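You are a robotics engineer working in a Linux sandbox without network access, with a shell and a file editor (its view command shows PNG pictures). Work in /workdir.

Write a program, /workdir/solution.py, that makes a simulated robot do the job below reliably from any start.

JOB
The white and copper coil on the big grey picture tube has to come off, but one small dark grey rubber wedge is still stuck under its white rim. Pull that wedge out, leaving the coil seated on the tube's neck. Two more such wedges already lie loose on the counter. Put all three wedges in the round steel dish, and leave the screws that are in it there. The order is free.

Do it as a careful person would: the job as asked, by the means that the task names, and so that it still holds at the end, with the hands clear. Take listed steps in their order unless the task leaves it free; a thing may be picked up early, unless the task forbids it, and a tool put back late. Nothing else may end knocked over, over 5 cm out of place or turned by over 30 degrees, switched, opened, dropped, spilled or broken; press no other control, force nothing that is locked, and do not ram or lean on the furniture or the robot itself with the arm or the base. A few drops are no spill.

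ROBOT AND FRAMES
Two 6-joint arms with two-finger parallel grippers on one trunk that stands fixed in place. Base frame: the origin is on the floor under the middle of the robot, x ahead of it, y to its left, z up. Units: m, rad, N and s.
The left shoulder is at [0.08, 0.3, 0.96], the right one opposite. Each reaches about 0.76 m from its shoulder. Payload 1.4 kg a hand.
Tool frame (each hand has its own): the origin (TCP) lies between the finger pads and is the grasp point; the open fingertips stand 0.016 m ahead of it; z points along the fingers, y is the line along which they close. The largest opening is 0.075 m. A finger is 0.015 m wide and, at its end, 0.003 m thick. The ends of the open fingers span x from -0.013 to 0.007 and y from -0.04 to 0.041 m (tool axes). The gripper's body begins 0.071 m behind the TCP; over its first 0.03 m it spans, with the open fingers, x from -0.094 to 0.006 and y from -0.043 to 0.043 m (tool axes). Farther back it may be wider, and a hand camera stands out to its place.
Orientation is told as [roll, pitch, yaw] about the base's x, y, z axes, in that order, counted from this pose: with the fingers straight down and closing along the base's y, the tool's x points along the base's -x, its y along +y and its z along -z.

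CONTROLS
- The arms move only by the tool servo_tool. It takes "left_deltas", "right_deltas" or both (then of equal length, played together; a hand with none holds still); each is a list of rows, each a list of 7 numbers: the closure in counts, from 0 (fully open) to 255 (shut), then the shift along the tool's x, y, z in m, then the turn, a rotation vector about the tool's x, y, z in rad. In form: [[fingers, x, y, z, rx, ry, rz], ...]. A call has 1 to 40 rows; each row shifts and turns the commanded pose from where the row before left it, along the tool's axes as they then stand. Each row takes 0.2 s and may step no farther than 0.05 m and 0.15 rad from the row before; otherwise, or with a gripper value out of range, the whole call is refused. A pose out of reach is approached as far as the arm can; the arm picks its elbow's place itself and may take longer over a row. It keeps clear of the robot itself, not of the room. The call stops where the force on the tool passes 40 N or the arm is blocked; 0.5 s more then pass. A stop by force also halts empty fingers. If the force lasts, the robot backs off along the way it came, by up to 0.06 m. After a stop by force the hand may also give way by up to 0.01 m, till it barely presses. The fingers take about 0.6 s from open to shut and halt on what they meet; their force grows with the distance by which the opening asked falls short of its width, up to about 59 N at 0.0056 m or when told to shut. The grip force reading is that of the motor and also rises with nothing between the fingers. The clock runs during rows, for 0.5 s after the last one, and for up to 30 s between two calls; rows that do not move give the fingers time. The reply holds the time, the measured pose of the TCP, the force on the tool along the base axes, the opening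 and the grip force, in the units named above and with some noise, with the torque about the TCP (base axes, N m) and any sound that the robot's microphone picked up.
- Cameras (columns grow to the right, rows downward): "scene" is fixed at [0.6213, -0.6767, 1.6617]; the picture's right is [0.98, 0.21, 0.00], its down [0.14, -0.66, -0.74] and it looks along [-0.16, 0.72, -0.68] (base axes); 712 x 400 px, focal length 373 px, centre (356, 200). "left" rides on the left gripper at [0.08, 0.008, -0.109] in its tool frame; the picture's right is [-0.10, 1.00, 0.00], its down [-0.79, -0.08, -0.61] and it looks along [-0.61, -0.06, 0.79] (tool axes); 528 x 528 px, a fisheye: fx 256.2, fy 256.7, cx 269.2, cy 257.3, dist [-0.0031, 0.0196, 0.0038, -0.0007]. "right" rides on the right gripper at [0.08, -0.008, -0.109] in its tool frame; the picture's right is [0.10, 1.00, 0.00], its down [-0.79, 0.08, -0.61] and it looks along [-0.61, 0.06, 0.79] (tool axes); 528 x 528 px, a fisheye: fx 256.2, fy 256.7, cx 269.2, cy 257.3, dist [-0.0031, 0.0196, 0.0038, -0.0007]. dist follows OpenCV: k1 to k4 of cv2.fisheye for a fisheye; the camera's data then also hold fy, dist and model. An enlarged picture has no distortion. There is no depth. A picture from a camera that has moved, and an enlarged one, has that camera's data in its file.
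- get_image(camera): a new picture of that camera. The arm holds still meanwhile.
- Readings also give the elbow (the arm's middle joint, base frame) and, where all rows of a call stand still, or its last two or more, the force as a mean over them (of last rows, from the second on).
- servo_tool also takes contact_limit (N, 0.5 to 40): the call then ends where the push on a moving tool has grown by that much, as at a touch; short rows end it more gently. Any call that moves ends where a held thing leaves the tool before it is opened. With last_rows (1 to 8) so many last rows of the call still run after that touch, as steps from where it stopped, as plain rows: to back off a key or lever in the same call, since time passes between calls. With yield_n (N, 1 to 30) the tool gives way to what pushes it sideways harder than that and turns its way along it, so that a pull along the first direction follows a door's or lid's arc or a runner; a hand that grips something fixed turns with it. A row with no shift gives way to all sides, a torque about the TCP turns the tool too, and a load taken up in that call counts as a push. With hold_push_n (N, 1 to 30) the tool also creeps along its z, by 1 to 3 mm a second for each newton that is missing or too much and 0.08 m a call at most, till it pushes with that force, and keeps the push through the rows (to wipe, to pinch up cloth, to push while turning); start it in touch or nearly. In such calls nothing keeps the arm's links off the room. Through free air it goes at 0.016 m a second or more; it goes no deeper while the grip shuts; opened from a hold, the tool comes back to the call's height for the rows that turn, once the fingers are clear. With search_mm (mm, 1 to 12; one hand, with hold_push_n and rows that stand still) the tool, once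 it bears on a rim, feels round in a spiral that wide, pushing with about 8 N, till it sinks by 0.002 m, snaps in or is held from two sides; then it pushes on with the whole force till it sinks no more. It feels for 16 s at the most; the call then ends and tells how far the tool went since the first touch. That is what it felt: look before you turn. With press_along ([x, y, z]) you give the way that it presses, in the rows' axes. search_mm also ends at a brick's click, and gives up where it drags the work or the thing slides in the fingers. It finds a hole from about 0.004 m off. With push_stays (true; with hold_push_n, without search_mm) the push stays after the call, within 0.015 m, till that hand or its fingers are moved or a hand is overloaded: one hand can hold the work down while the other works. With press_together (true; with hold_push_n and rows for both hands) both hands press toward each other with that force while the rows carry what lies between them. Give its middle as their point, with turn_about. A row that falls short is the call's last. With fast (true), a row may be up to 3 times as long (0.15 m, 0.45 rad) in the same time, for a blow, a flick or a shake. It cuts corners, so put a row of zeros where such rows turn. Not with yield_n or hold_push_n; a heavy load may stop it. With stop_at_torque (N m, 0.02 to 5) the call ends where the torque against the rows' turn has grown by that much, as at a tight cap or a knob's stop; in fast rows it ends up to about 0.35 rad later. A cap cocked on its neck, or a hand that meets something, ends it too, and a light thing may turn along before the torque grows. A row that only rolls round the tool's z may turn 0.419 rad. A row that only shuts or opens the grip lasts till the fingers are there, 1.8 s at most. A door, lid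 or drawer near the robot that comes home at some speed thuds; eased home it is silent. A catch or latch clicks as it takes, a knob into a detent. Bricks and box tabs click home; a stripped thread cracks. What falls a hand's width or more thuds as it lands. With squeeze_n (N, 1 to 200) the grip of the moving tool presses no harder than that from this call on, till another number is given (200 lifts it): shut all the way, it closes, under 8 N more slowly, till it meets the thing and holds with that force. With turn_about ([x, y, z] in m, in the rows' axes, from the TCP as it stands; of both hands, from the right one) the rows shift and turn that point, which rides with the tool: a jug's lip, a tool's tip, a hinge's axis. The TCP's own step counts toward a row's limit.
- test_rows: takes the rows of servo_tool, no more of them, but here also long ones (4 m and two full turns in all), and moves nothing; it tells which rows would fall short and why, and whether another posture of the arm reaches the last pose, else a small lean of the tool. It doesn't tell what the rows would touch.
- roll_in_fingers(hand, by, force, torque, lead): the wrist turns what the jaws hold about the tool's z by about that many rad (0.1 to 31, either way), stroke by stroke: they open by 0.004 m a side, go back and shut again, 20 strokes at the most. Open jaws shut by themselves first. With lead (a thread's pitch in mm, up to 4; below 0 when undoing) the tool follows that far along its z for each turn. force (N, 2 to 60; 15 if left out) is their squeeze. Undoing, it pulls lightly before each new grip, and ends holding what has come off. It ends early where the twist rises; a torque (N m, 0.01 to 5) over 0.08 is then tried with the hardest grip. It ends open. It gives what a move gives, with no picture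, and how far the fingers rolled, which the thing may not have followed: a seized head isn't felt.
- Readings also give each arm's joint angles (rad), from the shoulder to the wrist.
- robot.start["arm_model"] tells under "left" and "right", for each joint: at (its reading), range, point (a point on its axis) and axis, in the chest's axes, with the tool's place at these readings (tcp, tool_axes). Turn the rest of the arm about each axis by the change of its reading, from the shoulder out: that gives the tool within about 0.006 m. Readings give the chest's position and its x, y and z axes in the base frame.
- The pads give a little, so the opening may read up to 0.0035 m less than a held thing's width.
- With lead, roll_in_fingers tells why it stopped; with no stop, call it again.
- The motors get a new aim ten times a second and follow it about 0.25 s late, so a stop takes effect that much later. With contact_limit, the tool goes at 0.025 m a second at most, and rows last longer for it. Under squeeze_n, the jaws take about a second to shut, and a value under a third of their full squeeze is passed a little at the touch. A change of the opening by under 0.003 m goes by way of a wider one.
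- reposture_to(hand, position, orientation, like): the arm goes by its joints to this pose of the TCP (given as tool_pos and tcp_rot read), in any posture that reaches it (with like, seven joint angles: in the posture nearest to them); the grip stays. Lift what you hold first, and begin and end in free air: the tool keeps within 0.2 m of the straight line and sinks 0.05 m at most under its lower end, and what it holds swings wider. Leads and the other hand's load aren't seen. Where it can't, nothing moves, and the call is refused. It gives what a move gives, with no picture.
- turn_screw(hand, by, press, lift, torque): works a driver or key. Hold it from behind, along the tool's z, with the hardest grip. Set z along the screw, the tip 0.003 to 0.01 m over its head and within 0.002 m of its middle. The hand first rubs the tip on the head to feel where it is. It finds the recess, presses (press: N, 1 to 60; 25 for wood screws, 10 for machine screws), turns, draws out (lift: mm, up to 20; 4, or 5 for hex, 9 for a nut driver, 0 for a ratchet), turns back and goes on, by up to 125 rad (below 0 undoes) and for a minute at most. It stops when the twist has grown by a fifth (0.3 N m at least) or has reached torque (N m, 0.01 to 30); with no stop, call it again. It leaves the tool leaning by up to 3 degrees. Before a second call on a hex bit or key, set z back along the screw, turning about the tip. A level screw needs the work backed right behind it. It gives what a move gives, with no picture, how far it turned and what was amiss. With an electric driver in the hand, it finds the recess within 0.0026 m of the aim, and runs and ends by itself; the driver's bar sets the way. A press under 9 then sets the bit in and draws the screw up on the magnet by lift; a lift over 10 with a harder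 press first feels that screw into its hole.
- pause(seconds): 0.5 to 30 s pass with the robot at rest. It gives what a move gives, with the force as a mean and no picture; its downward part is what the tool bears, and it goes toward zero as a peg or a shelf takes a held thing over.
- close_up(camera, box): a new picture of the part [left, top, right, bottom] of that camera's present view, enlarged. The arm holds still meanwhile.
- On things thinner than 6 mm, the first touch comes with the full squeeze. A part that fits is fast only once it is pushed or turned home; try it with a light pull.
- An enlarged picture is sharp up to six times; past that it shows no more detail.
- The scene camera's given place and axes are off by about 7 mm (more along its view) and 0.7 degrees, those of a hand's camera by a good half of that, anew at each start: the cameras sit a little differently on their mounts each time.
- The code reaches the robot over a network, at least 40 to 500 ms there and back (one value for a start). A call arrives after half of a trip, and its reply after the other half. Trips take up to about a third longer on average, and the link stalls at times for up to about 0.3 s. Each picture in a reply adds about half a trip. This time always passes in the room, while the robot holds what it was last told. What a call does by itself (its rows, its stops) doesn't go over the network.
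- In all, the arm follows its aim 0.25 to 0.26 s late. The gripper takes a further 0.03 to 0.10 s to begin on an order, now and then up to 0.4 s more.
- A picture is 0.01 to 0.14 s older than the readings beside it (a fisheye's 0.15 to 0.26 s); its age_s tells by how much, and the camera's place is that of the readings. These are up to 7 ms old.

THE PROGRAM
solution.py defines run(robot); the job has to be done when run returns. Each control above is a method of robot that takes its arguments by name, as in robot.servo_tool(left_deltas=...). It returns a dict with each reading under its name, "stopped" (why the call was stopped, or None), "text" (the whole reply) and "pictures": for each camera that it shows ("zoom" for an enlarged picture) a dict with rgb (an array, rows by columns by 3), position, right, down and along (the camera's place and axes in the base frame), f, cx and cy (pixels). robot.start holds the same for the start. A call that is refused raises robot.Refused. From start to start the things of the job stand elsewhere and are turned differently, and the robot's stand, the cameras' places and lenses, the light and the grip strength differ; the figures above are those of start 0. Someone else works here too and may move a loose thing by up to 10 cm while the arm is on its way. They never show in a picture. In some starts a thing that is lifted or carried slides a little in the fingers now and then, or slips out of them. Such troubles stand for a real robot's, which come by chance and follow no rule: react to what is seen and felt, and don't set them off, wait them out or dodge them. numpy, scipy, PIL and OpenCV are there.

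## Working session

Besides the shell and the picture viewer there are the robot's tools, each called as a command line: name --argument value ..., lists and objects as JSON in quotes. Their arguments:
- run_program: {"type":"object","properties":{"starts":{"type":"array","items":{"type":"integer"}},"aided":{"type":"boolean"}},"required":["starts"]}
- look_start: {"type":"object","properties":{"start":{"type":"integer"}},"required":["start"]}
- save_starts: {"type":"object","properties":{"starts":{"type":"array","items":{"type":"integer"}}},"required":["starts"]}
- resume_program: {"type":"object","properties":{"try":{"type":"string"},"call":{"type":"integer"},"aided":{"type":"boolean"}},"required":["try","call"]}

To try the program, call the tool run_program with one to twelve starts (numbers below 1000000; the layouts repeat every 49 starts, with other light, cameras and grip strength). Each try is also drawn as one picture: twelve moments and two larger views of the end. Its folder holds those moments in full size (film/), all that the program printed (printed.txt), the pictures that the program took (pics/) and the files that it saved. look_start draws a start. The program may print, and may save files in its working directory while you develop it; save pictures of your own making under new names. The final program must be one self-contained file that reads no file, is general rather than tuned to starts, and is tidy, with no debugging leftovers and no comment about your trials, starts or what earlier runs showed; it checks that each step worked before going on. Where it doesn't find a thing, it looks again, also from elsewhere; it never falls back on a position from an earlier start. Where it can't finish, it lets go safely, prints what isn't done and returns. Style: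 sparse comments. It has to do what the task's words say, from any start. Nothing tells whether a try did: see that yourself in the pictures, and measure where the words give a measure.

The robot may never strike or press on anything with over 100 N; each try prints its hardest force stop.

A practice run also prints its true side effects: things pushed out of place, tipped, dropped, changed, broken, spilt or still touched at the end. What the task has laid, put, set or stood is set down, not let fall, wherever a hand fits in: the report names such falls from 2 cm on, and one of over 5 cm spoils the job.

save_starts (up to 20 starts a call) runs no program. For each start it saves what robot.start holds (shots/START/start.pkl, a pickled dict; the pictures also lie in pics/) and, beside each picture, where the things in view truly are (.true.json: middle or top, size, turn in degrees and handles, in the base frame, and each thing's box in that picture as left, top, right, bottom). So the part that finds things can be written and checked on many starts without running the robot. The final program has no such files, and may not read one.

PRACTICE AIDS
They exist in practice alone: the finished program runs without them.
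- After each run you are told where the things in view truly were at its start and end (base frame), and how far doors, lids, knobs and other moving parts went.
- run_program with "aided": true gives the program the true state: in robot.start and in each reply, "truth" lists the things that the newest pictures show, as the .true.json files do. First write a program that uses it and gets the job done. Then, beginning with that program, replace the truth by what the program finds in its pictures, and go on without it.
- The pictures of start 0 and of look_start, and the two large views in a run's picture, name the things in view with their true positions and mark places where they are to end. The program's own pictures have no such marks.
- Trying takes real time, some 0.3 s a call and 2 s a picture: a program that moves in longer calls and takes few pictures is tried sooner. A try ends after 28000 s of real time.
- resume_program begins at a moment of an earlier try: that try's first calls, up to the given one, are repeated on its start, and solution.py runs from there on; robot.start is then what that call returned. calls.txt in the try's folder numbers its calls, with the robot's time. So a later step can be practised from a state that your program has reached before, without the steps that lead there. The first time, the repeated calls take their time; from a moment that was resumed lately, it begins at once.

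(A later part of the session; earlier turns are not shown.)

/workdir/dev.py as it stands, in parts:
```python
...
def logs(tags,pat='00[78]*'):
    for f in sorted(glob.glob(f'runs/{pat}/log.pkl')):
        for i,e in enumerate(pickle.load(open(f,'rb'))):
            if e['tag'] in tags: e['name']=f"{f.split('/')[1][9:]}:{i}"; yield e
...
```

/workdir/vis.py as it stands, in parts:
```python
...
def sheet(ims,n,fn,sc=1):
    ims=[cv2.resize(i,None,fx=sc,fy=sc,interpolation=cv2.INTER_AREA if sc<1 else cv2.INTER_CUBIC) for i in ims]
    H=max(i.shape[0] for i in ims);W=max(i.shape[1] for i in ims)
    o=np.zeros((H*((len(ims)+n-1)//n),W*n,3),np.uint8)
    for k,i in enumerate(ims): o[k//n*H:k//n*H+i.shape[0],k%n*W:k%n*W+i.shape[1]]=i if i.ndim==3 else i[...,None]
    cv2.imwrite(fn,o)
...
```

```bash
cd /workdir && cat src/c_view.py src/d_arm.py
```

```text
# ---------------------------------------------------------------- pictures

FAINT = 0.05


class View:
    """An undistorted picture with the place of its camera."""

    def __init__(self, picture, camera=None, blockers=()):
        camera = camera or camera_pose(picture)
        self.rgb = np.asarray(picture["rgb"], np.float32)
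        self.size = np.array(self.rgb.shape[1::-1])
        self.f = picture["f"]
        self.middle = np.array([picture["cx"], picture["cy"]]) - 0.5
        self.eye, self.axes = camera.t, camera.R
        self.blockers = [ConvexHull(b).equations for b in blockers]

    @cached_property
    def smooth(self):
        return cv2.GaussianBlur(self.rgb, (0, 0), 0.9)

    def depth(self, P):
        return (P - self.eye) @ self.axes[:, 2]

    def project(self, P):
        C = (P - self.eye) @ self.axes
        return self.middle + self.f * C[..., :2] / np.maximum(C[..., 2:], 1e-4)

    def ray(self, uv):
        d = (np.asarray(uv) - self.middle) / self.f
        return d @ self.axes[:, :2].T + self.axes[:, 2]

    def on_plane(self, uv, z):
        d = self.ray(uv)
        return self.eye + d * (z - self.eye[2]) / np.minimum(d[..., 2:], -1e-4)

    def shows(self, P):
        uv = self.project(P)
        seen = ((uv > 2) & (uv < self.size - 3)).all(-1)
        for planes in self.blockers:
            seen &= ~hidden(planes, P, self.eye, MM)
        return seen

    def outline(self, shape, R, t):
        """The shape's edge points that face the camera: in space, in the picture, their normals and weights."""
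        keep = shape.visible((self.eye - t) @ R) & (shape.weights > 0)
        P = shape.points[keep] @ R.T + t
        uv = self.project(P)
        along = self.project(P + shape.step * shape.tangents[keep] @ R.T) - uv
        foreshortening = np.minimum(1, norm(along) * self.depth(P) / (self.f * shape.step))
        return P, uv, unit(along[:, ::-1] * [1, -1]), shape.weights[keep] * foreshortening

    def edge_directions(self, scale):
        """Each pixel's edge direction as a doubled angle, about 1 long where the edge is clear."""
        small = cv2.resize(self.rgb, None, fx=scale, fy=scale, interpolation=cv2.INTER_AREA)
        tone = np.log(cv2.GaussianBlur(small, (0, 0), 0.6) + 20)
        gx, gy = (cv2.Sobel(tone, cv2.CV_32F, *d, scale=0.25) for d in ((1, 0), (0, 1)))
        xx, yy, xy = (gx * gx).mean(2), (gy * gy).mean(2), (gx * gy).mean(2)
        field = np.dstack([xx - yy, 2 * xy]) / (xx + yy + FAINT * np.sqrt(xx + yy) + 1e-9)[..., None]
        return cv2.GaussianBlur(field, (0, 0), 0.8)

    def nearest_edges(self, uv, normals, reach, width):
        """Offset along each normal to the likeliest edge, and that edge's contrast."""
        s = np.arange(-reach - 1.5, reach + 1.6, 0.5)
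        line = uv[:, None] + s[:, None] * normals[:, None]
        side = (normals[:, ::-1] * [1, -1])[:, None] * width
        profile = sum(sample(self.smooth, line + k * side) for k in (-0.5, -0.17, 0.17, 0.5)) / 4
        jump = norm(profile[:, 4:] - profile[:, :-4]) / np.sqrt(3)
        before, peak, after = jump[:, :-2], jump[:, 1:-1], jump[:, 2:]
        contrast = ((peak >= before) & (peak > after)) * peak / (profile[:, 3:-3].mean(2) + 20)
        s = s[3:-3]
        best = (contrast / (contrast + 0.15) * np.exp(-0.5 * (s / reach) ** 2)).argmax(1)
        at = np.arange(len(uv)), best
        nudge = 0.25 * (before[at] - after[at]) / np.minimum(before[at] - 2 * peak[at] + after[at], -1e-6)
        return s[best] + np.clip(nudge, -0.5, 0.5), contrast[at]


def camera_pose(picture):
    return Pose(np.array([picture["right"], picture["down"], picture["along"]]).T, np.array(picture["position"]))


def box_round(lens, point, radius):
    """The part of a camera's picture that holds a ball, given in the camera's frame."""
    size = np.array(lens["rgb"].shape[1::-1])
    off_axis = np.arctan2(norm(point[:2]), point[2])
    if lens.get("model") == "fisheye":
        outward = off_axis * np.polyval([*lens["dist"][::-1], 1], off_axis ** 2)
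    else:
        outward = np.tan(min(off_axis, 1.4))
    middle = [lens["cx"], lens["cy"]] + lens["f"] * outward * unit(point[:2])
    half = int(np.clip(lens["f"] * np.arctan(radius / norm(point)), size.min() / 12, size.min() / 2.8))
    middle = np.clip(middle, half, size - 1 - half).astype(int)
    return [*(middle - half).tolist(), *(middle + half).tolist()]


def sample(image, uv):
    return cv2.remap(image, uv.astype(np.float32), None, cv2.INTER_LINEAR, borderMode=cv2.BORDER_REPLICATE)


def slide(view, shape, guesses, spread):
    """Slide each guess across the picture, by up to spread metres, to where its edges agree best."""
    if not guesses:
        return []
    pixels = view.f / np.median([view.depth(g.t) for g in guesses])
    scale = min(1.0, 1.8 / (shape.step * pixels))
    reach = int(spread * pixels * scale) + 2
    field = view.edge_directions(scale)
    border = 40
    field = cv2.copyMakeBorder(field, *[border] * 4, cv2.BORDER_CONSTANT)
    found = []
    for guess in guesses:
        _, uv, normals, weights = view.outline(shape, guess.R, guess.t)
        cells = np.round((uv + 0.5) * scale - 0.5).astype(int) + border
        corner, extent = cells.min(0), np.ptp(cells, axis=0) + 1
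        low, high = np.maximum(corner - reach, 0), np.minimum(corner + extent + reach, field.shape[1::-1])
        if (high - low < extent).any():
            continue
        nx, ny = normals.T
        stamp = np.zeros((*extent[::-1], 2), np.float32)
        np.add.at(stamp, tuple((cells - corner).T[::-1]), weights[:, None] * np.c_[nx * nx - ny * ny, 2 * nx * ny])
        agreement = cv2.matchTemplate(field[low[1]:high[1], low[0]:high[0]], stamp, cv2.TM_CCORR)
        _, best, _, at = cv2.minMaxLoc(agreement)
        shift = (low + at - corner) / scale
        t = view.eye + view.ray(view.project(guess.t) + shift) * view.depth(guess.t)
        found.append(Pose(guess.R, t, best / weights.sum()))
    return sorted(found, key=lambda fit: -fit.score)


def refine(view, shape, start, slack):
    """Pull the shape onto the picture's edges; slack is how far it may turn about x, y and z."""
    R, t = start.R, start.t
    step = shape.step * view.f / view.depth(t)
    stiffness = 1 / np.r_[slack, 0.03, 0.03, 0.03] ** 2
    for reach in np.maximum(step * np.array([1.3, 1, 0.7, 0.5, 0.35, 0.3]), 1.5):
        P, uv, normals, weights = view.outline(shape, R, t)
        offset, contrast = view.nearest_edges(uv, normals, reach, step)
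        shown = weights * view.shows(P)
        clear = shown * contrast / (contrast + FAINT)
        slant = ((uv - view.middle) * normals).sum(1) / view.f
        pull = np.c_[normals, -slant] @ view.axes.T * (view.f / view.depth(P))[:, None]
        J = np.c_[np.cross(P - t, pull), pull]
        strain = np.r_[rotvec(R @ start.R.T), t - start.t]
        change = np.zeros(6)
        for _ in range(3):
            trust = clear / (1 + ((offset - J @ change) / (0.4 * reach)) ** 2) / reach ** 2
            change = np.linalg.solve((J.T * trust) @ J + np.diag(stiffness), (J.T * trust) @ offset - stiffness * strain)
        R, t = turn(change[:3]) @ R, t + change[3:]
    on_edge = np.exp(-0.5 * ((offset - J @ change) / (0.7 * reach)) ** 2)
    return Pose(R, t, (clear * on_edge).sum() / max(shown.sum(), 0.6 * weights.sum()))


def match(view, shape, guesses, spread, slack, ranges=(0.94, 1, 1.06), tries=5):
    """Fits of the shape near the guesses, best first; ranges scale their distance from the camera."""
    guesses = [Pose(g.R, view.eye + (g.t - view.eye) * k) for g in guesses if view.depth(g.t) > 0.05 for k in ranges]
    fits = [refine(view, shape, g, np.array(slack) * DEG) for g in slide(view, shape, guesses, spread)[:tries]]
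    return sorted(fits, key=lambda fit: -fit.score) or [Pose(LEVEL, np.zeros(3))]


# ---------------------------------------------------------------- the arms

UPPER_ARM, FOREARM, FOREARM_KINK, WRIST_LINK = 0.264, np.hypot(0.245, 0.06), np.arctan2(0.06, 0.245), 0.074
WRIST_TO_TCP = np.array([0.044, 0, 0.1662])
# Base, shoulder, elbow (from straight), wrist pitch, wrist yaw, roll.
JOINT_LOW = np.array([-1.6, -1.5, 0.2, -1.5, -1.5, -2.03])
JOINT_HIGH = np.array([1.6, 2.0, 2.75, 1.5, 1.5, 2.03])
WIDE_OPEN = 0.075


def joints_for(base, tool):
    wrist = tool.at(-WRIST_TO_TCP) - base
    out = unit(flat(wrist))
    x, y, z = np.moveaxis(tool.R, -1, 0)
    yaw = np.arcsin(np.clip(np.cross(out, z)[..., 2], -1, 1))
    pitch = np.arctan2(-z[..., 2], (out * z).sum(-1))
    up = out * np.sin(pitch)[..., None] + Z * np.cos(pitch)[..., None]
    roll = np.arctan2((up * y).sum(-1), -(up * x).sum(-1))
    r = norm(flat(wrist)) - 0.02 - WRIST_LINK * np.cos(pitch)
    h = wrist[..., 2] + WRIST_LINK * np.sin(pitch)
    elbow = np.arccos(np.clip((r * r + h * h - UPPER_ARM ** 2 - FOREARM ** 2) / (2 * UPPER_ARM * FOREARM), -1, 1))
    shoulder = np.arctan2(r, h) - np.arctan2(FOREARM * np.sin(elbow), UPPER_ARM + FOREARM * np.cos(elbow))
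    bend = pitch - shoulder - elbow - FOREARM_KINK + np.pi / 2
    return np.stack([bearing(out), shoulder, elbow, bend, yaw, roll], -1)


def tool_for(base, joints):
    azimuth, shoulder, elbow, bend, yaw, roll = np.moveaxis(joints, -1, 0)[..., None]
    swing = turn(Z * azimuth)
    pitch = turn(Y * (bend + shoulder + elbow + FOREARM_KINK - np.pi / 2))
    wrist = 0.02 * X + turn(Y * shoulder) @ Z * UPPER_ARM + turn(Y * (shoulder + elbow)) @ Z * FOREARM + pitch @ X * WRIST_LINK
    R = swing @ pitch @ turn(Z * yaw) @ turn(X * roll) @ turn(Y * np.pi / 2)
    return Pose(R, base + rotated(swing, wrist) + R @ WRIST_TO_TCP)


class Arm:
    """One arm. Poses are those of the room: the readings, set right by what the hand's camera last saw."""

    def __init__(self, robot, side):
        self.robot, self.side = robot, side
        self.base = np.array([0.06, 0.3 if side == "left" else -0.3, 0.96])
        self.tilt_error, self.height_error = np.eye(3), 0.0
        self.opening = WIDE_OPEN
        self.read(robot.start)
        self.aim = self.reading
        self.lens = robot.start["pictures"][side]
        self.told_mount = self.mount = self.reading.inverse() @ camera_pose(self.lens)

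    def read(self, reply):
        R = Rotation.from_euler("xyz", reply[self.side + "_tcp_rot"]).as_matrix() @ DOWN
        self.reading = Pose(R, np.array(reply[self.side + "_tool_pos"]))
        self.gap = reply[self.side + "_finger_gap"]
        self.force = np.array(reply[self.side + "_ft_force"])

    @property
    def pose(self):
        return Pose(self.tilt_error @ self.reading.R, self.reading.t + Z * self.height_error)

    def joints(self, pose):
        return joints_for(self.base, Pose(self.tilt_error.T @ pose.R, pose.t - Z * self.height_error))

    def level(self, fit, up, height):
        """Correct the arm by a thing seen lying level at a known height; gives that thing's corrected pose."""
        seen = self.pose.inverse() @ fit
        self.tilt_error = turn(np.cross(fit.R @ up, Z)) @ self.tilt_error
        self.height_error += height - (self.pose @ seen).t[2]
        return self.pose @ seen

    def play(self, poses, rest=0, **options):
        """Send the aim through these poses of the readings' frame; tells whether it got to the end."""
        closure = round(255 * (1 - np.clip(self.opening / WIDE_OPEN, 0, 1)))
        rows = []
        for pose in poses:
            step = self.aim.inverse() @ pose
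            rows.append([closure, *step.t.tolist(), *rotvec(step.R).tolist()])
            self.aim = pose
        rows += [[closure, 0, 0, 0, 0, 0, 0]] * rest
        for first in range(0, len(rows), 40):
            reply = self.robot.servo_tool(**{self.side + "_deltas": rows[first:first + 40]}, **options)
            self.read(reply)
            self.text = reply['text']
            if reply["stopped"]:
                self.aim = self.reading
                return False
        return True

    def move(self, goal, step=0.025, **options):
        aimed, end = joints_for(self.base, self.aim), np.clip(self.joints(goal), JOINT_LOW, JOINT_HIGH)
        n = int(1.6 * max(norm(goal.t - self.pose.t) / step, abs(end - aimed).max() / 0.11)) + 3
        share = (1 - np.cos(np.linspace(0, np.pi, n + 1)[1:, None])) / 2
        path = tool_for(self.base, aimed + (end - aimed) * share)
        return self.play([path[i] for i in range(n)], **options)

    def grip(self, opening, **options):
        self.opening = opening
        self.play([], rest=2, **options)

    def picture(self, box):
        return self.robot.close_up(camera=self.side, box=box)["pictures"]["zoom"]

    def look(self, point, radius):
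        """An enlarged picture of the ball of that radius round the point."""
        picture = self.picture(box_round(self.lens, (self.pose @ self.mount).inverse().at(point), radius))
        self.reading = camera_pose(picture) @ self.told_mount.inverse()
        return View(picture, self.pose @ self.mount)

    def calibrate(self):
        """Find where the camera sits from where it sees the open fingers."""
        picture = self.picture(box_round(self.lens, self.told_mount.inverse().at(-0.015 * X), 0.06))
        fit = match(View(picture, self.told_mount), OPEN_FINGERS, np.zeros(3), [np.eye(3)], 0.014, np.full(3, 0.3 * DEG),
                    ranges=np.linspace(0.9, 1.1, 9))
        if fit.score > max(self.mount.score, 0.45):
            self.mount = fit.inverse() @ self.told_mount
            self.mount.score = fit.score
```

```bash
cd /workdir && cat dev.py vis.py cat.py exp.py body.py; ls runs shots | head -150
```

```text
import pickle,glob,time,sys
from main import *
import main
from vis import sheet
np.set_printoptions(precision=4,suppress=True,linewidth=200)
def logs(tags,pat='00[78]*'):
    for f in sorted(glob.glob(f'runs/{pat}/log.pkl')):
        for i,e in enumerate(pickle.load(open(f,'rb'))):
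            if e['tag'] in tags: e['name']=f"{f.split('/')[1][9:]}:{i}"; yield e
def things(e,n): return [t for t in e['truth'] if t['name']==n]
def true_wedge(w):
    R=turn(Z*w['yaw']*DEG)@turn(Y*w['tilt']*DEG); return Pose(R,np.array(w['centre']))
def draw(v,shape,fit,size=None,txt='',gam=1,im=None):
    if im is None: im=(255*(v.rgb[...,::-1]/255)**gam).astype(np.uint8).copy()
    uv=v.outline(shape,fit.R,fit.t)[1]
    for u in uv:
        if abs(u).max()<1e4: cv2.circle(im,tuple(np.round(u*16).astype(int)),12,(0,0,255),-1,cv2.LINE_AA,4)
    if size: im=cv2.getRectSubPix(im,size,tuple(((uv.max(0)+uv.min(0))/2).round()))
    cv2.putText(im,txt,(3,14),0,.45,(0,255,255),1)
    return im
def hand_error(e,fit,true):
    E=true.R@fit.R.T
    return rotvec(E)/DEG,(true.t+E@(e['p']-fit.t)-e['p'])/MM
import numpy as np,cv2,pickle
from kin2 import *
np.set_printoptions(precision=4,suppress=True,linewidth=200)
def camR(p): return np.array([p['right'],p['down'],p['along']]).T
def projc(p,X):
    X=np.atleast_2d(X)
    if p.get('model')=='fisheye':
        r=np.hypot(X[:,0],X[:,1])+1e-12;t=np.arctan2(r,X[:,2]);k=p['dist']
        td=t*(1+k[0]*t**2+k[1]*t**4+k[2]*t**6+k[3]*t**8)
        return np.c_[p['cx']+p['f']*td*X[:,0]/r,p['cy']+p['fy']*td*X[:,1]/r]
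    return np.c_[p['cx']+p['f']*X[:,0]/X[:,2],p['cy']+p['f']*X[:,1]/X[:,2]]
def proj(p,P): return projc(p,(np.atleast_2d(P)-p['position'])@camR(p))
def line(im,uv,c,closed=False): cv2.polylines(im,[np.round(np.clip(uv,-3000,3000)*16).astype(np.int32)],closed,c,1,cv2.LINE_AA,4)
def overlay(p,T):
    im=p['rgb'][...,::-1].copy()
    a=np.linspace(0,2*np.pi,60)
    for t in T:
        c=np.array(t['centre'])
        if t['name']=='steel parts dish':
            line(im,proj(p,np.c_[c[0]+.074*np.cos(a),c[1]+.074*np.sin(a),a*0+.942]),(0,255,0))
        if t['name']=='tube screw': line(im,proj(p,[c-[0,0,.011],c+[0,0,.011]]),(0,0,255))
        if t['name']=='rubber wedge':
            R=Rz(np.radians(t['yaw']))@Ry(np.radians(t['tilt']))
            for z in(-1,1): line(im,proj(p,c+(np.array([[1,1,z],[1,-1,z],[-1,-1,z],[-1,1,z]])*t['size']/2)@R.T),(255,0,255),True)
    return im
def sheet(ims,n,fn,sc=1):
    ims=[cv2.resize(i,None,fx=sc,fy=sc,interpolation=cv2.INTER_AREA if sc<1 else cv2.INTER_CUBIC) for i in ims]
    H=max(i.shape[0] for i in ims);W=max(i.shape[1] for i in ims)
    o=np.zeros((H*((len(ims)+n-1)//n),W*n,3),np.uint8)
    for k,i in enumerate(ims): o[k//n*H:k//n*H+i.shape[0],k%n*W:k%n*W+i.shape[1]]=i if i.ndim==3 else i[...,None]
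    cv2.imwrite(fn,o)
if __name__=='__main__':
    L=pickle.load(open('runs/006_start0/log.pkl','rb'))
    T=L[0]['truth']
    ims=[overlay(e['pic'],T) for e in L if e['tag']=='v']
    sheet([ims[i][:340] for i in(0,1,2,3,4,6,7,8,9,12,14,17)],3,'v/a.png')
import sys,cv2,numpy as np,os
out=sys.argv[1]; n=int(sys.argv[2]); sc=float(sys.argv[3]); fs=sys.argv[4:]
ims=[cv2.imread(f) for f in fs]
ims=[cv2.resize(i,None,fx=sc,fy=sc,interpolation=cv2.INTER_AREA if sc<1 else cv2.INTER_CUBIC) for i in ims]
H=max(i.shape[0] for i in ims);W=max(i.shape[1] for i in ims)
o=np.zeros((H*((len(ims)+n-1)//n),W*n,3),np.uint8)
for k,i in enumerate(ims):
    cv2.putText(i,os.path.basename(fs[k])[:-4],(3,14),0,0.45,(0,255,255),1)
    o[k//n*H:k//n*H+i.shape[0],k%n*W:k%n*W+i.shape[1]]=i
cv2.imwrite(out,o)
np.set_printoptions(precision=4,suppress=True,linewidth=200)
import pickle
TIP=np.array([.003,0,.016])
def truth(robot,cam='scene'): return robot.get_image(camera=cam)['truth']
def tw(w): return Pose(turn(Z*w['yaw']*DEG)@turn(Y*w['tilt']*DEG),np.array(w['centre']))
N=[0]
def shot(robot,P,tag,r=.07):
    L=robot.start['pictures']['scene'];x=robot.close_up(camera='scene',box=box_round(L,camera_pose(L).inverse().at(P),r))
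    N[0]+=1;cv2.imwrite('x%02d_%s.png'%(N[0],tag),x['pictures']['zoom']['rgb'][...,::-1])
    print('   ',tag,[(t['centre'],t['yaw'],t['tilt']) for t in x['truth'] if t['name']=='rubber wedge'])
def hs(a,tag):
    v=a.look(a.pose.at(TIP),.05);N[0]+=1;cv2.imwrite('x%02d_%s.png'%(N[0],tag),v.rgb[::-1,::-1,::-1])
def st(a,tag): print(tag,a.pose.at(TIP),'lag',((a.aim.t-a.reading.t)/MM).round(1),'F',a.force,'gap',a.gap)
def mintilt(a,P,yaw,lo=20,roll=0,e=.4):
    for t in range(lo,85):
        R=facing(yaw,t*DEG)@turn(Z*roll);g=Pose(R,P-R@TIP);q=a.joints(g)
        if q[2]>e and q[3]<1.4: print('tilt',t);return g
YAWS=[turn(Z*y*DEG) for y in range(0,360,10)]
def see(a,P,spread=.04):
    f=match(a.look(P,spread+.02),WEDGE,P,YAWS,spread,np.array([3,3,10])*DEG)
    if f.score>.45: f=a.level(f,Z,.9065)
    print('   see',round(f.score,2),'tip in wedge',(f.inverse().at(a.pose.at(TIP))/MM).round(1),'herr',round(a.height_error/MM,1),(rotvec(a.tilt_error)/DEG).round(1))
    return f
def nearest(robot,P): return tw(min([t for t in truth(robot)+truth(robot,'right') if t['name']=='rubber wedge'],key=lambda t:norm(np.array(t['centre'])-P)))
def tip(R,P): return Pose(R,P-R@TIP)
LOG=[]
def keep(robot,tag,v,a=None):
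    v.rgb=v.rgb.astype(np.uint8);LOG.append(dict(tag=tag,pic=dict(rgb=v.rgb,f=v.f,cx=v.middle[0]+.5,cy=v.middle[1]+.5,position=v.eye,right=v.axes[:,0],down=v.axes[:,1],along=v.axes[:,2]),truth=truth(robot),p=a and a.pose.t,R=a and a.pose.R,side=a.side if a else 'scene'))
def scene(robot,P,r):
    L=robot.start['pictures']['scene'];return View(robot.close_up(camera='scene',box=box_round(L,camera_pose(L).inverse().at(P),r))['pictures']['zoom'])
def run(robot):
    D=np.array([t for t in robot.start['truth'] if t['name']=='steel parts dish'][0]['centre']);D[2]=.9
    keep(robot,'tube',scene(robot,D+[.22,.3,.12],.24));keep(robot,'dish',scene(robot,D+Z*.02,.05))
    for side,sg in(('right',-1),('left',1)):
        a=Arm(robot,side);a.calibrate()
        a.move(Pose(facing(0,15*DEG),np.array([.33,.3*sg,1.03])));a.move(Pose(facing(-sg*8*DEG,42*DEG),np.array([.38,.25*sg,1.22])));a.calibrate();print(a.joints(a.pose))
        keep(robot,'all',a.look(np.array([.6,.15*sg,.95]),.45),a)
        keep(robot,'dish',a.look(D+Z*.02,.11),a)
        if sg<0: keep(robot,'mug',a.look(D+[0,-.395,.04],.1),a);keep(robot,'bottle',a.look(D+[.12,-.395,.1],.14),a)
        keep(robot,'tube',a.look(D+[.22,.3,.1],.3),a);keep(robot,'coil',a.look(D+[.22,.3,.2],.12),a)
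        g=mintilt(a,D+Z*.09,bearing(D-a.base),20);a.move(g);keep(robot,'dish2',a.look(D+Z*.02,.1),a);keep(robot,'screw',a.look(D+Z*.02,.05),a)
        a.move(Pose(facing(-sg*8*DEG,42*DEG),np.array([.38,.25*sg,1.22])))
    pickle.dump(LOG,open('log.pkl','wb'))
runs:
002_start1
005_start0
005_start6
006_start0
007_start11
007_start2
007_start27
008_start101
008_start110
008_start116
008_start118
008_start120
008_start126
008_start132
008_start145
009_start0
010_start0
010_start132
010_start27
011_start0
011_start22
012_start0
012_start22
013_start0
014_start22
014_start31
014_start4
014_start9

shots:
0
1
10
11
12
13
14
15
16
17
18
19
2
20
21
22
23
24
25
26
27
28
29
3
30
31
32
33
34
35
36
37
38
39
4
40
41
42
43
44
45
46
47
48
49
5
50
51
52
53
54
55
56
57
58
59
6
7
8
9
```

View /workdir/start0/pics/000_scene.png

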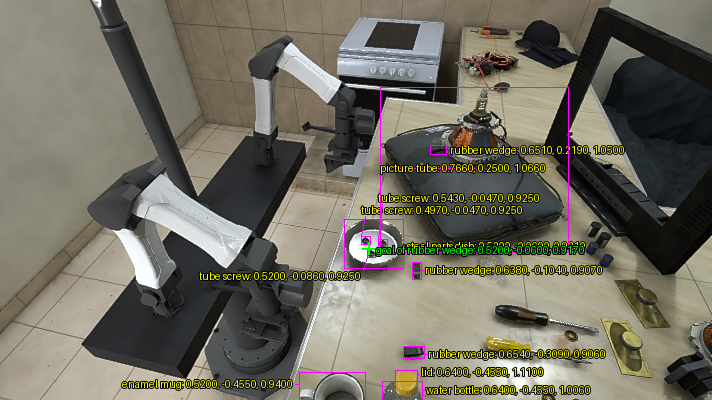

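```bash
cd /workdir && cat t7.py tune.py body_pull.py; cat shots/22/pics/*scene.true.json | head -c 3000; ls runs/014_start22 runs/014_start22/pics
```

```text
from dev import *
ims=[]
def faced(v,P): return Pose(turn(Z*bearing(v.eye-P)),P)
for e in logs(('tube','mug','bottle','screw'),'014*'):
    if e['side']=='scene' or (e['side']=='right' and e['tag']=='tube'):continue
    v=View(e['pic']);D=np.array(things(e,'steel parts dish')[0]['centre']);D[2]=.9;t0=time.time()
    if e['tag']=='tube': S=TUBE;P=D+[.22,.3,0];F=match(v,S,[Pose(turn(Z*a*DEG),P) for a in range(0,180,6)],.06,(3,3,10),np.linspace(.85,1.15,7))[:1]
    if e['tag']=='mug': S=MUG;P=D+[0,-.395,0];F=match(v,S,[faced(v,P)],.05,(3,3,.01))[:1]
    if e['tag']=='bottle': S=BOTTLE;P=D+[.12,-.395,0];F=match(v,S,[faced(v,P)],.05,(3,3,.01))[:1]
    if e['tag']=='screw':
        S=SCREW;P=D+Z*.014;A=match(v,S,[faced(v,P+[x,y,0]) for x in np.arange(-.045,.05,.015) for y in np.arange(-.045,.05,.015)],.008,(.1,.1,.01),(1,),40);F=[]
        for f in A:
            if all(norm(v.project(f.t)-v.project(g.t))>40 for g in F):F.append(f)
        F=F[:5]
    im=None
    for f in F[:3]: im=draw(v,S,f,None,e['name'],.7,im)
    print(e['name'],e['tag'],[round(f.score,2) for f in F],((F[0].t-P)/MM).round(),(rotvec(F[0].R)/DEG).round(1),round(norm(F[0].t-v.eye)/norm(P-v.eye),3),round(time.time()-t0,2));ims.append(im[::-1,::-1])
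sheet(ims[:15],5,'v/a.png',.75)
from dev import *
def faced(v,P): return Pose(turn(Z*bearing(v.eye-P)),P)
def tune(make,x,steps,data,slack,rounds=3):
    def ev(x,upd=False):
        S=make(x);F=[refine(v,S,f,np.array(slack)*DEG) for v,f in data]
        if upd: data[:]=[(v,f) for (v,_),f in zip(data,F)]
        return np.mean([f.score for f in F])
    x=np.array(x,float)
    for r in range(rounds):
        ev(x,True);best=ev(x)
        for i,s in enumerate(steps):
            if not s: continue
            x0=x.copy()
            for k in(-3,-2,-1,1,2,3) if r==0 else(-1,-.5,.5,1):
                y=x0.copy();y[i]+=k*s;b=ev(y)
                if b>best:best,x=b,y
        print(round(best,3),x.round(1).tolist())
    return x
dat={'mug':[],'bottle':[],'screw':[]}
for e in logs(('mug','bottle','screw'),'014*'):
    v=View(e['pic']);D=np.array(things(e,'steel parts dish')[0]['centre']);D[2]=.9
    if e['tag']=='mug': F=match(v,MUG,[faced(v,D+[0,-.395,0])],.05,(3,3,.01))[:1]
    if e['tag']=='bottle': F=match(v,BOTTLE,[faced(v,D+[.12,-.395,0])],.05,(3,3,.01))[:1]
    if e['tag']=='screw':
        A=match(v,SCREW,[faced(v,D+[x,y,.014]) for x in np.arange(-.045,.05,.015) for y in np.arange(-.045,.05,.015)],.008,(.1,.1,.01),(1,),40);F=[]
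        for f in A:
            if all(norm(v.project(f.t)-v.project(g.t))>40 for g in F):F.append(f)
    dat[e['tag']]+=[(v,f) for f in F[:3]]
tune(lambda x:round_shape([(x[0],x[1]),(x[0],x[2]),(0,22)],[(10.1,x[3]),(x[4],x[5])],[(x[6],x[7])],1.1*MM),[2.1,9.5,20,6,7.6,6,10,4.5],[.15,.6,.4,.5,.2,.5,.3,.5],dat['screw'],(2,2,.01))
tune(lambda x:round_shape([(x[0],10),(x[1],72)],[(43,79),(x[2],x[3])],[(x[4],x[5])],4*MM),[40,41,39,79,39,2],[.7,.7,.7,.7,1,1],dat['mug'],(2,2,.01))
tune(lambda x:round_shape([(x[0],30),(x[0],x[1]),(x[2],x[3]),(x[4],x[5]),(x[4],214)],[(x[6],215)],[(x[0],x[7]),(x[0],x[8]),(x[4],x[5])],4*MM),[31,140,14,190,16,199,15,48,108],[.7,4,1,3,.6,1,.6,3,3],dat['bottle'],(2,2,.01))
def run(robot):
    T=robot.start['truth'];K=tw([t for t in T if t['name']=='rubber wedge' and t['tilt']][0]);D=np.array([t for t in T if t['name']=='steel parts dish'][0]['centre']);D[2]=.9
    a=Arm(robot,'left');a.calibrate();print(a.mount.score)
    a.move(Pose(facing(0,10*DEG),a.pose.t+[0,0,.12]));a.move(Pose(facing(-5*DEG,42*DEG),np.array([.38,.25,1.2])))
    g=mintilt(a,K.at([.008,0,-.004]),13*DEG);R=g.R
    a.opening=.045
    for back,up in((.04,.04),(.015,.02),(.005,.01),(0,.004),(0,0),(0,0)):
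        a.move(Pose(R,K.at([.008+back,0,-.004+up])-R@TIP),step=.025 if up>.03 else .008);st(a,'app')
        K=match(a.look(K.t,.04),STUCK_WEDGE,K.t,[turn(Z*y*DEG)@turn(Y*STUCK_SLOPE) for y in range(170,220,6)],.03,np.array([3,3,10])*DEG)
        print('  ',round(K.score,2),K.inverse().at(a.pose.at(TIP))/MM)
    shot(robot,K.t,'at',.12);hs(a,'at')
    a.grip(0);st(a,'shut');hs(a,'shut');g=a.pose
    for d in(.004,.008,.012,.016,.022,.03,.04):
        a.play([a.aim.shifted((K.R@X)*.005)]);st(a,'pull')
    shot(robot,K.t,'pulled',.12);hs(a,'pulled')
    a.move(a.pose.shifted(Z*.025));st(a,'up')
    P=D+[0,.04,.06];g=mintilt(a,P,bearing(P-a.base),30)
    a.move(g.shifted([-.02,.05,.08]));st(a,'via');a.move(g);st(a,'over');shot(robot,D,'over',.12);hs(a,'over')
    f=match(a.look(D+Z*.03,.11),DISH,D,[turn(np.array([i,j,0])*DEG) for i in(-3,0,3) for j in(-3,0,3)],.06,np.array([3,3,.01])*DEG,np.linspace(.92,1.08,7))
    f=a.level(f,Z,.9);print(f.score,f.t,a.height_error,rotvec(a.tilt_error)/DEG)
    for z in(.04,.028,.019): a.move(Pose(g.R,f.t+[0,.042,z]-g.R@TIP),step=.008);st(a,'down')
    shot(robot,D,'down',.08);hs(a,'down');a.grip(.028);st(a,'open');hs(a,'open');a.move(a.pose.shifted(Z*.05));shot(robot,D,'done',.08);hs(a,'done')
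{"time_s": 0.0, "things": [{"name": "rubber wedge", "centre": [0.701, 0.169, 1.05], "size": [0.042, 0.019, 0.014], "yaw": -167.0, "tilt": 17, "foot_top_z": [1.037, 1.063], "box": [434, 322, 451, 344]}, {"name": "steel parts dish", "centre": [0.57, -0.11, 0.921], "size": [0.15, 0.146, 0.042], "yaw": -90.0, "tilt": 0, "foot_top_z": [0.9, 0.942], "box": [280, 197, 361, 269]}, {"name": "rubber wedge", "centre": [0.735, -0.268, 0.907], "size": [0.042, 0.019, 0.014], "yaw": -86.0, "tilt": 0, "foot_top_z": [0.9, 0.914], "box": [189, 267, 214, 285]}, {"name": "rubber wedge", "centre": [0.578, -0.226, 0.906], "size": [0.042, 0.019, 0.013], "yaw": -114.0, "tilt": 0, "foot_top_z": [0.9, 0.913], "box": [257, 209, 276, 231]}, {"name": "tube screw", "centre": [0.57, -0.136, 0.925], "size": [0.021, 0.021, 0.022], "yaw": -90.0, "tilt": 0, "foot_top_z": [0.914, 0.936], "box": [303, 226, 315, 237]}, {"name": "tube screw", "centre": [0.547, -0.097, 0.925], "size": [0.021, 0.021, 0.022], "yaw": -10.0, "tilt": 0, "foot_top_z": [0.914, 0.936], "box": [327, 225, 338, 235]}, {"name": "enamel mug", "centre": [0.57, -0.505, 0.94], "size": [0.118, 0.086, 0.08], "yaw": -180.0, "tilt": 0, "foot_top_z": [0.9, 0.98], "handles": [[0.513, -0.505, 0.951]], "box": [116, 129, 171, 188]}, {"name": "tube screw", "centre": [0.593, -0.097, 0.925], "size": [0.021, 0.021, 0.022], "yaw": -50.0, "tilt": 0, "foot_top_z": [0.914, 0.936], "box": [316, 244, 327, 254]}, {"name": "water bottle", "centre": [0.69, -0.505, 1.006], "size": [0.064, 0.064, 0.213], "yaw": -90.0, "tilt": 0, "foot_top_z": [0.9, 1.113], "box": [66, 143, 134, 224]}, {"name": "stove kettle", "centre": [0.595, -0.655, 1.012], "size": [0.232, 0.199, 0.224], "yaw": 180.0, "tilt": 0, "foot_top_z": [0.9, 1.124], "handles": [[0.578, -0.655, 1.111]], "box":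 [19, 56, 144, 182]}, {"name": "picture tube", "centre": [0.816, 0.2, 1.066], "size": [0.488, 0.431, 0.332], "yaw": -60.0, "tilt": 0, "foot_top_z": [0.9, 1.232], "box": [261, 293, 582, 400]}, {"name": "kettle lid", "centre": [0.578, -0.655, 1.037], "size": [0.098, 0.098, 0.037], "yaw": 180.0, "tilt": 0, "foot_top_z": [1.019, 1.056], "handles": [[0.578, -0.655, 1.052]], "box": [46, 86, 98, 123]}, {"name": "lid", "centre": [0.69, -0.505, 1.11], "size": [0.032, 0.032, 0.013], "yaw": -90.0, "tilt": 0, "foot_top_z": [1.103, 1.116], "box": [61, 134, 84, 153]}]}runs/014_start22:
calls.txt
film
film.png
log.pkl
pics
printed.txt
solution.py

runs/014_start22/pics:
000_left.json
000_left.png
000_right.json
000_right.png
000_scene.json
000_scene.png
001_zoom.json
001_zoom.png
002_scene.json
002_scene.png
003_zoom.json
003_zoom.png
004_scene.json
004_scene.png
005_zoom.json
005_zoom.png
009_zoom.json
009_zoom.png
010_zoom.json
010_zoom.png
011_scene.json
011_scene.png
012_zoom.json
012_zoom.png
013_scene.json
013_scene.png
014_zoom.json
014_zoom.png
015_scene.json
015_scene.png
016_zoom.json
016_zoom.png
017_scene.json
017_scene.png
018_zoom.json
018_zoom.png
019_scene.json
019_scene.png
020_zoom.json
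020_zoom.png
021_scene.json
021_scene.png
024_zoom.json
024_zoom.png
025_scene.json
025_scene.png
026_zoom.json
026_zoom.png
027_scene.json
027_scene.png
030_zoom.json
030_zoom.png
034_zoom.json
034_zoom.png
035_zoom.json
035_zoom.png
036_scene.json
036_scene.png
037_zoom.json
037_zoom.png
038_scene.json
038_scene.png
039_zoom.json
039_zoom.png
040_scene.json
040_scene.png
041_zoom.json
041_zoom.png
042_scene.json
042_scene.png
045_zoom.json
045_zoom.png
046_scene.json
046_scene.png
047_zoom.json
047_zoom.png
048_scene.json
048_scene.png
```

```bash
cd /workdir && cat > s6.py <<'E'
from dev import *
ims=[e['pic']['rgb'][::-1,::-1,::-1].copy() for e in logs(('all',),'014*')]
print([i.shape for i in ims]);sheet(ims,4,'v/a.png',.8)
for e in logs(('all',),'014*'): print(e['pic']['f'],e['pic']['position'],e['pic']['along'])
for s in (0,1,2,3,22,47):
    S=pickle.load(open(f'shots/{s}/start.pkl','rb'));p=S['pictures']['scene'];print(s,p['position'],p['along'],p['f'],p['rgb'].shape, [k for k in p if k!='rgb'])
print(S.keys())
E
python s6.py; python cat.py v/b.png 3 .7 shots/{1,2,3,4,5,6,22,26,47}/pics/000_scene.png
```

```text
[(528, 528, 3), (528, 528, 3), (528, 528, 3), (528, 528, 3), (528, 528, 3), (528, 528, 3), (528, 528, 3), (528, 528, 3)]
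123.1 [ 0.2566 -0.2738  1.2484] [ 0.9715  0.1968 -0.1328]
168.9 [0.267  0.2773 1.2423] [ 0.971  -0.1951 -0.1372]
166.7 [ 0.2586 -0.2746  1.2532] [ 0.9726  0.1971 -0.1241]
123.1 [0.255  0.2712 1.2496] [ 0.9723 -0.1964 -0.1255]
167.1 [ 0.256  -0.2791  1.2468] [ 0.9726  0.1949 -0.1267]
167.3 [0.2555 0.2788 1.2496] [ 0.9716 -0.1971 -0.1315]
167.1 [ 0.2572 -0.2772  1.2478] [ 0.9726  0.1966 -0.1234]
168.9 [0.2585 0.2789 1.2435] [ 0.9719 -0.1963 -0.1299]
0 [ 0.6213 -0.6767  1.6617] [-0.1552  0.7194 -0.6771] 372.8 (400, 712, 3) ['position', 'right', 'down', 'along', 'f', 'cx', 'cy', 'age_s']
1 [ 0.1824 -0.4799  1.7735] [ 0.3418  0.5335 -0.7737] 338.4 (400, 712, 3) ['position', 'right', 'down', 'along', 'f', 'cx', 'cy', 'age_s']
2 [ 0.0942 -0.7705  1.9701] [ 0.3088  0.6123 -0.7278] 499.2 (400, 712, 3) ['position', 'right', 'down', 'along', 'f', 'cx', 'cy', 'age_s']
3 [ 0.5574 -0.6433  1.6944] [-0.092   0.7628 -0.6401] 462.1 (400, 712, 3) ['position', 'right', 'down', 'along', 'f', 'cx', 'cy', 'age_s']
22 [1.0007 0.1821 1.8151] [-0.5121 -0.2526 -0.821 ] 549.5 (400, 712, 3) ['position', 'right', 'down', 'along', 'f', 'cx', 'cy', 'age_s']
47 [ 0.7834 -0.6778  1.6189] [-0.255   0.723  -0.6421] 373.6 (400, 712, 3) ['position', 'right', 'down', 'along', 'f', 'cx', 'cy', 'age_s']
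dict_keys(['stopped', 'text', 't', 'left_tool_pos', 'left_tcp_rot', 'left_ft_force', 'left_wrist_torque', 'left_finger_gap', 'left_gripper_force', 'left_joint angles', 'left_elbow', 'right_tool_pos', 'right_tcp_rot', 'right_ft_force', 'right_wrist_torque', 'right_finger_gap', 'right_gripper_force', 'right_joint angles', 'right_elbow', 'chest position', 'chest axes', 'pictures', 'arm_model'])
```

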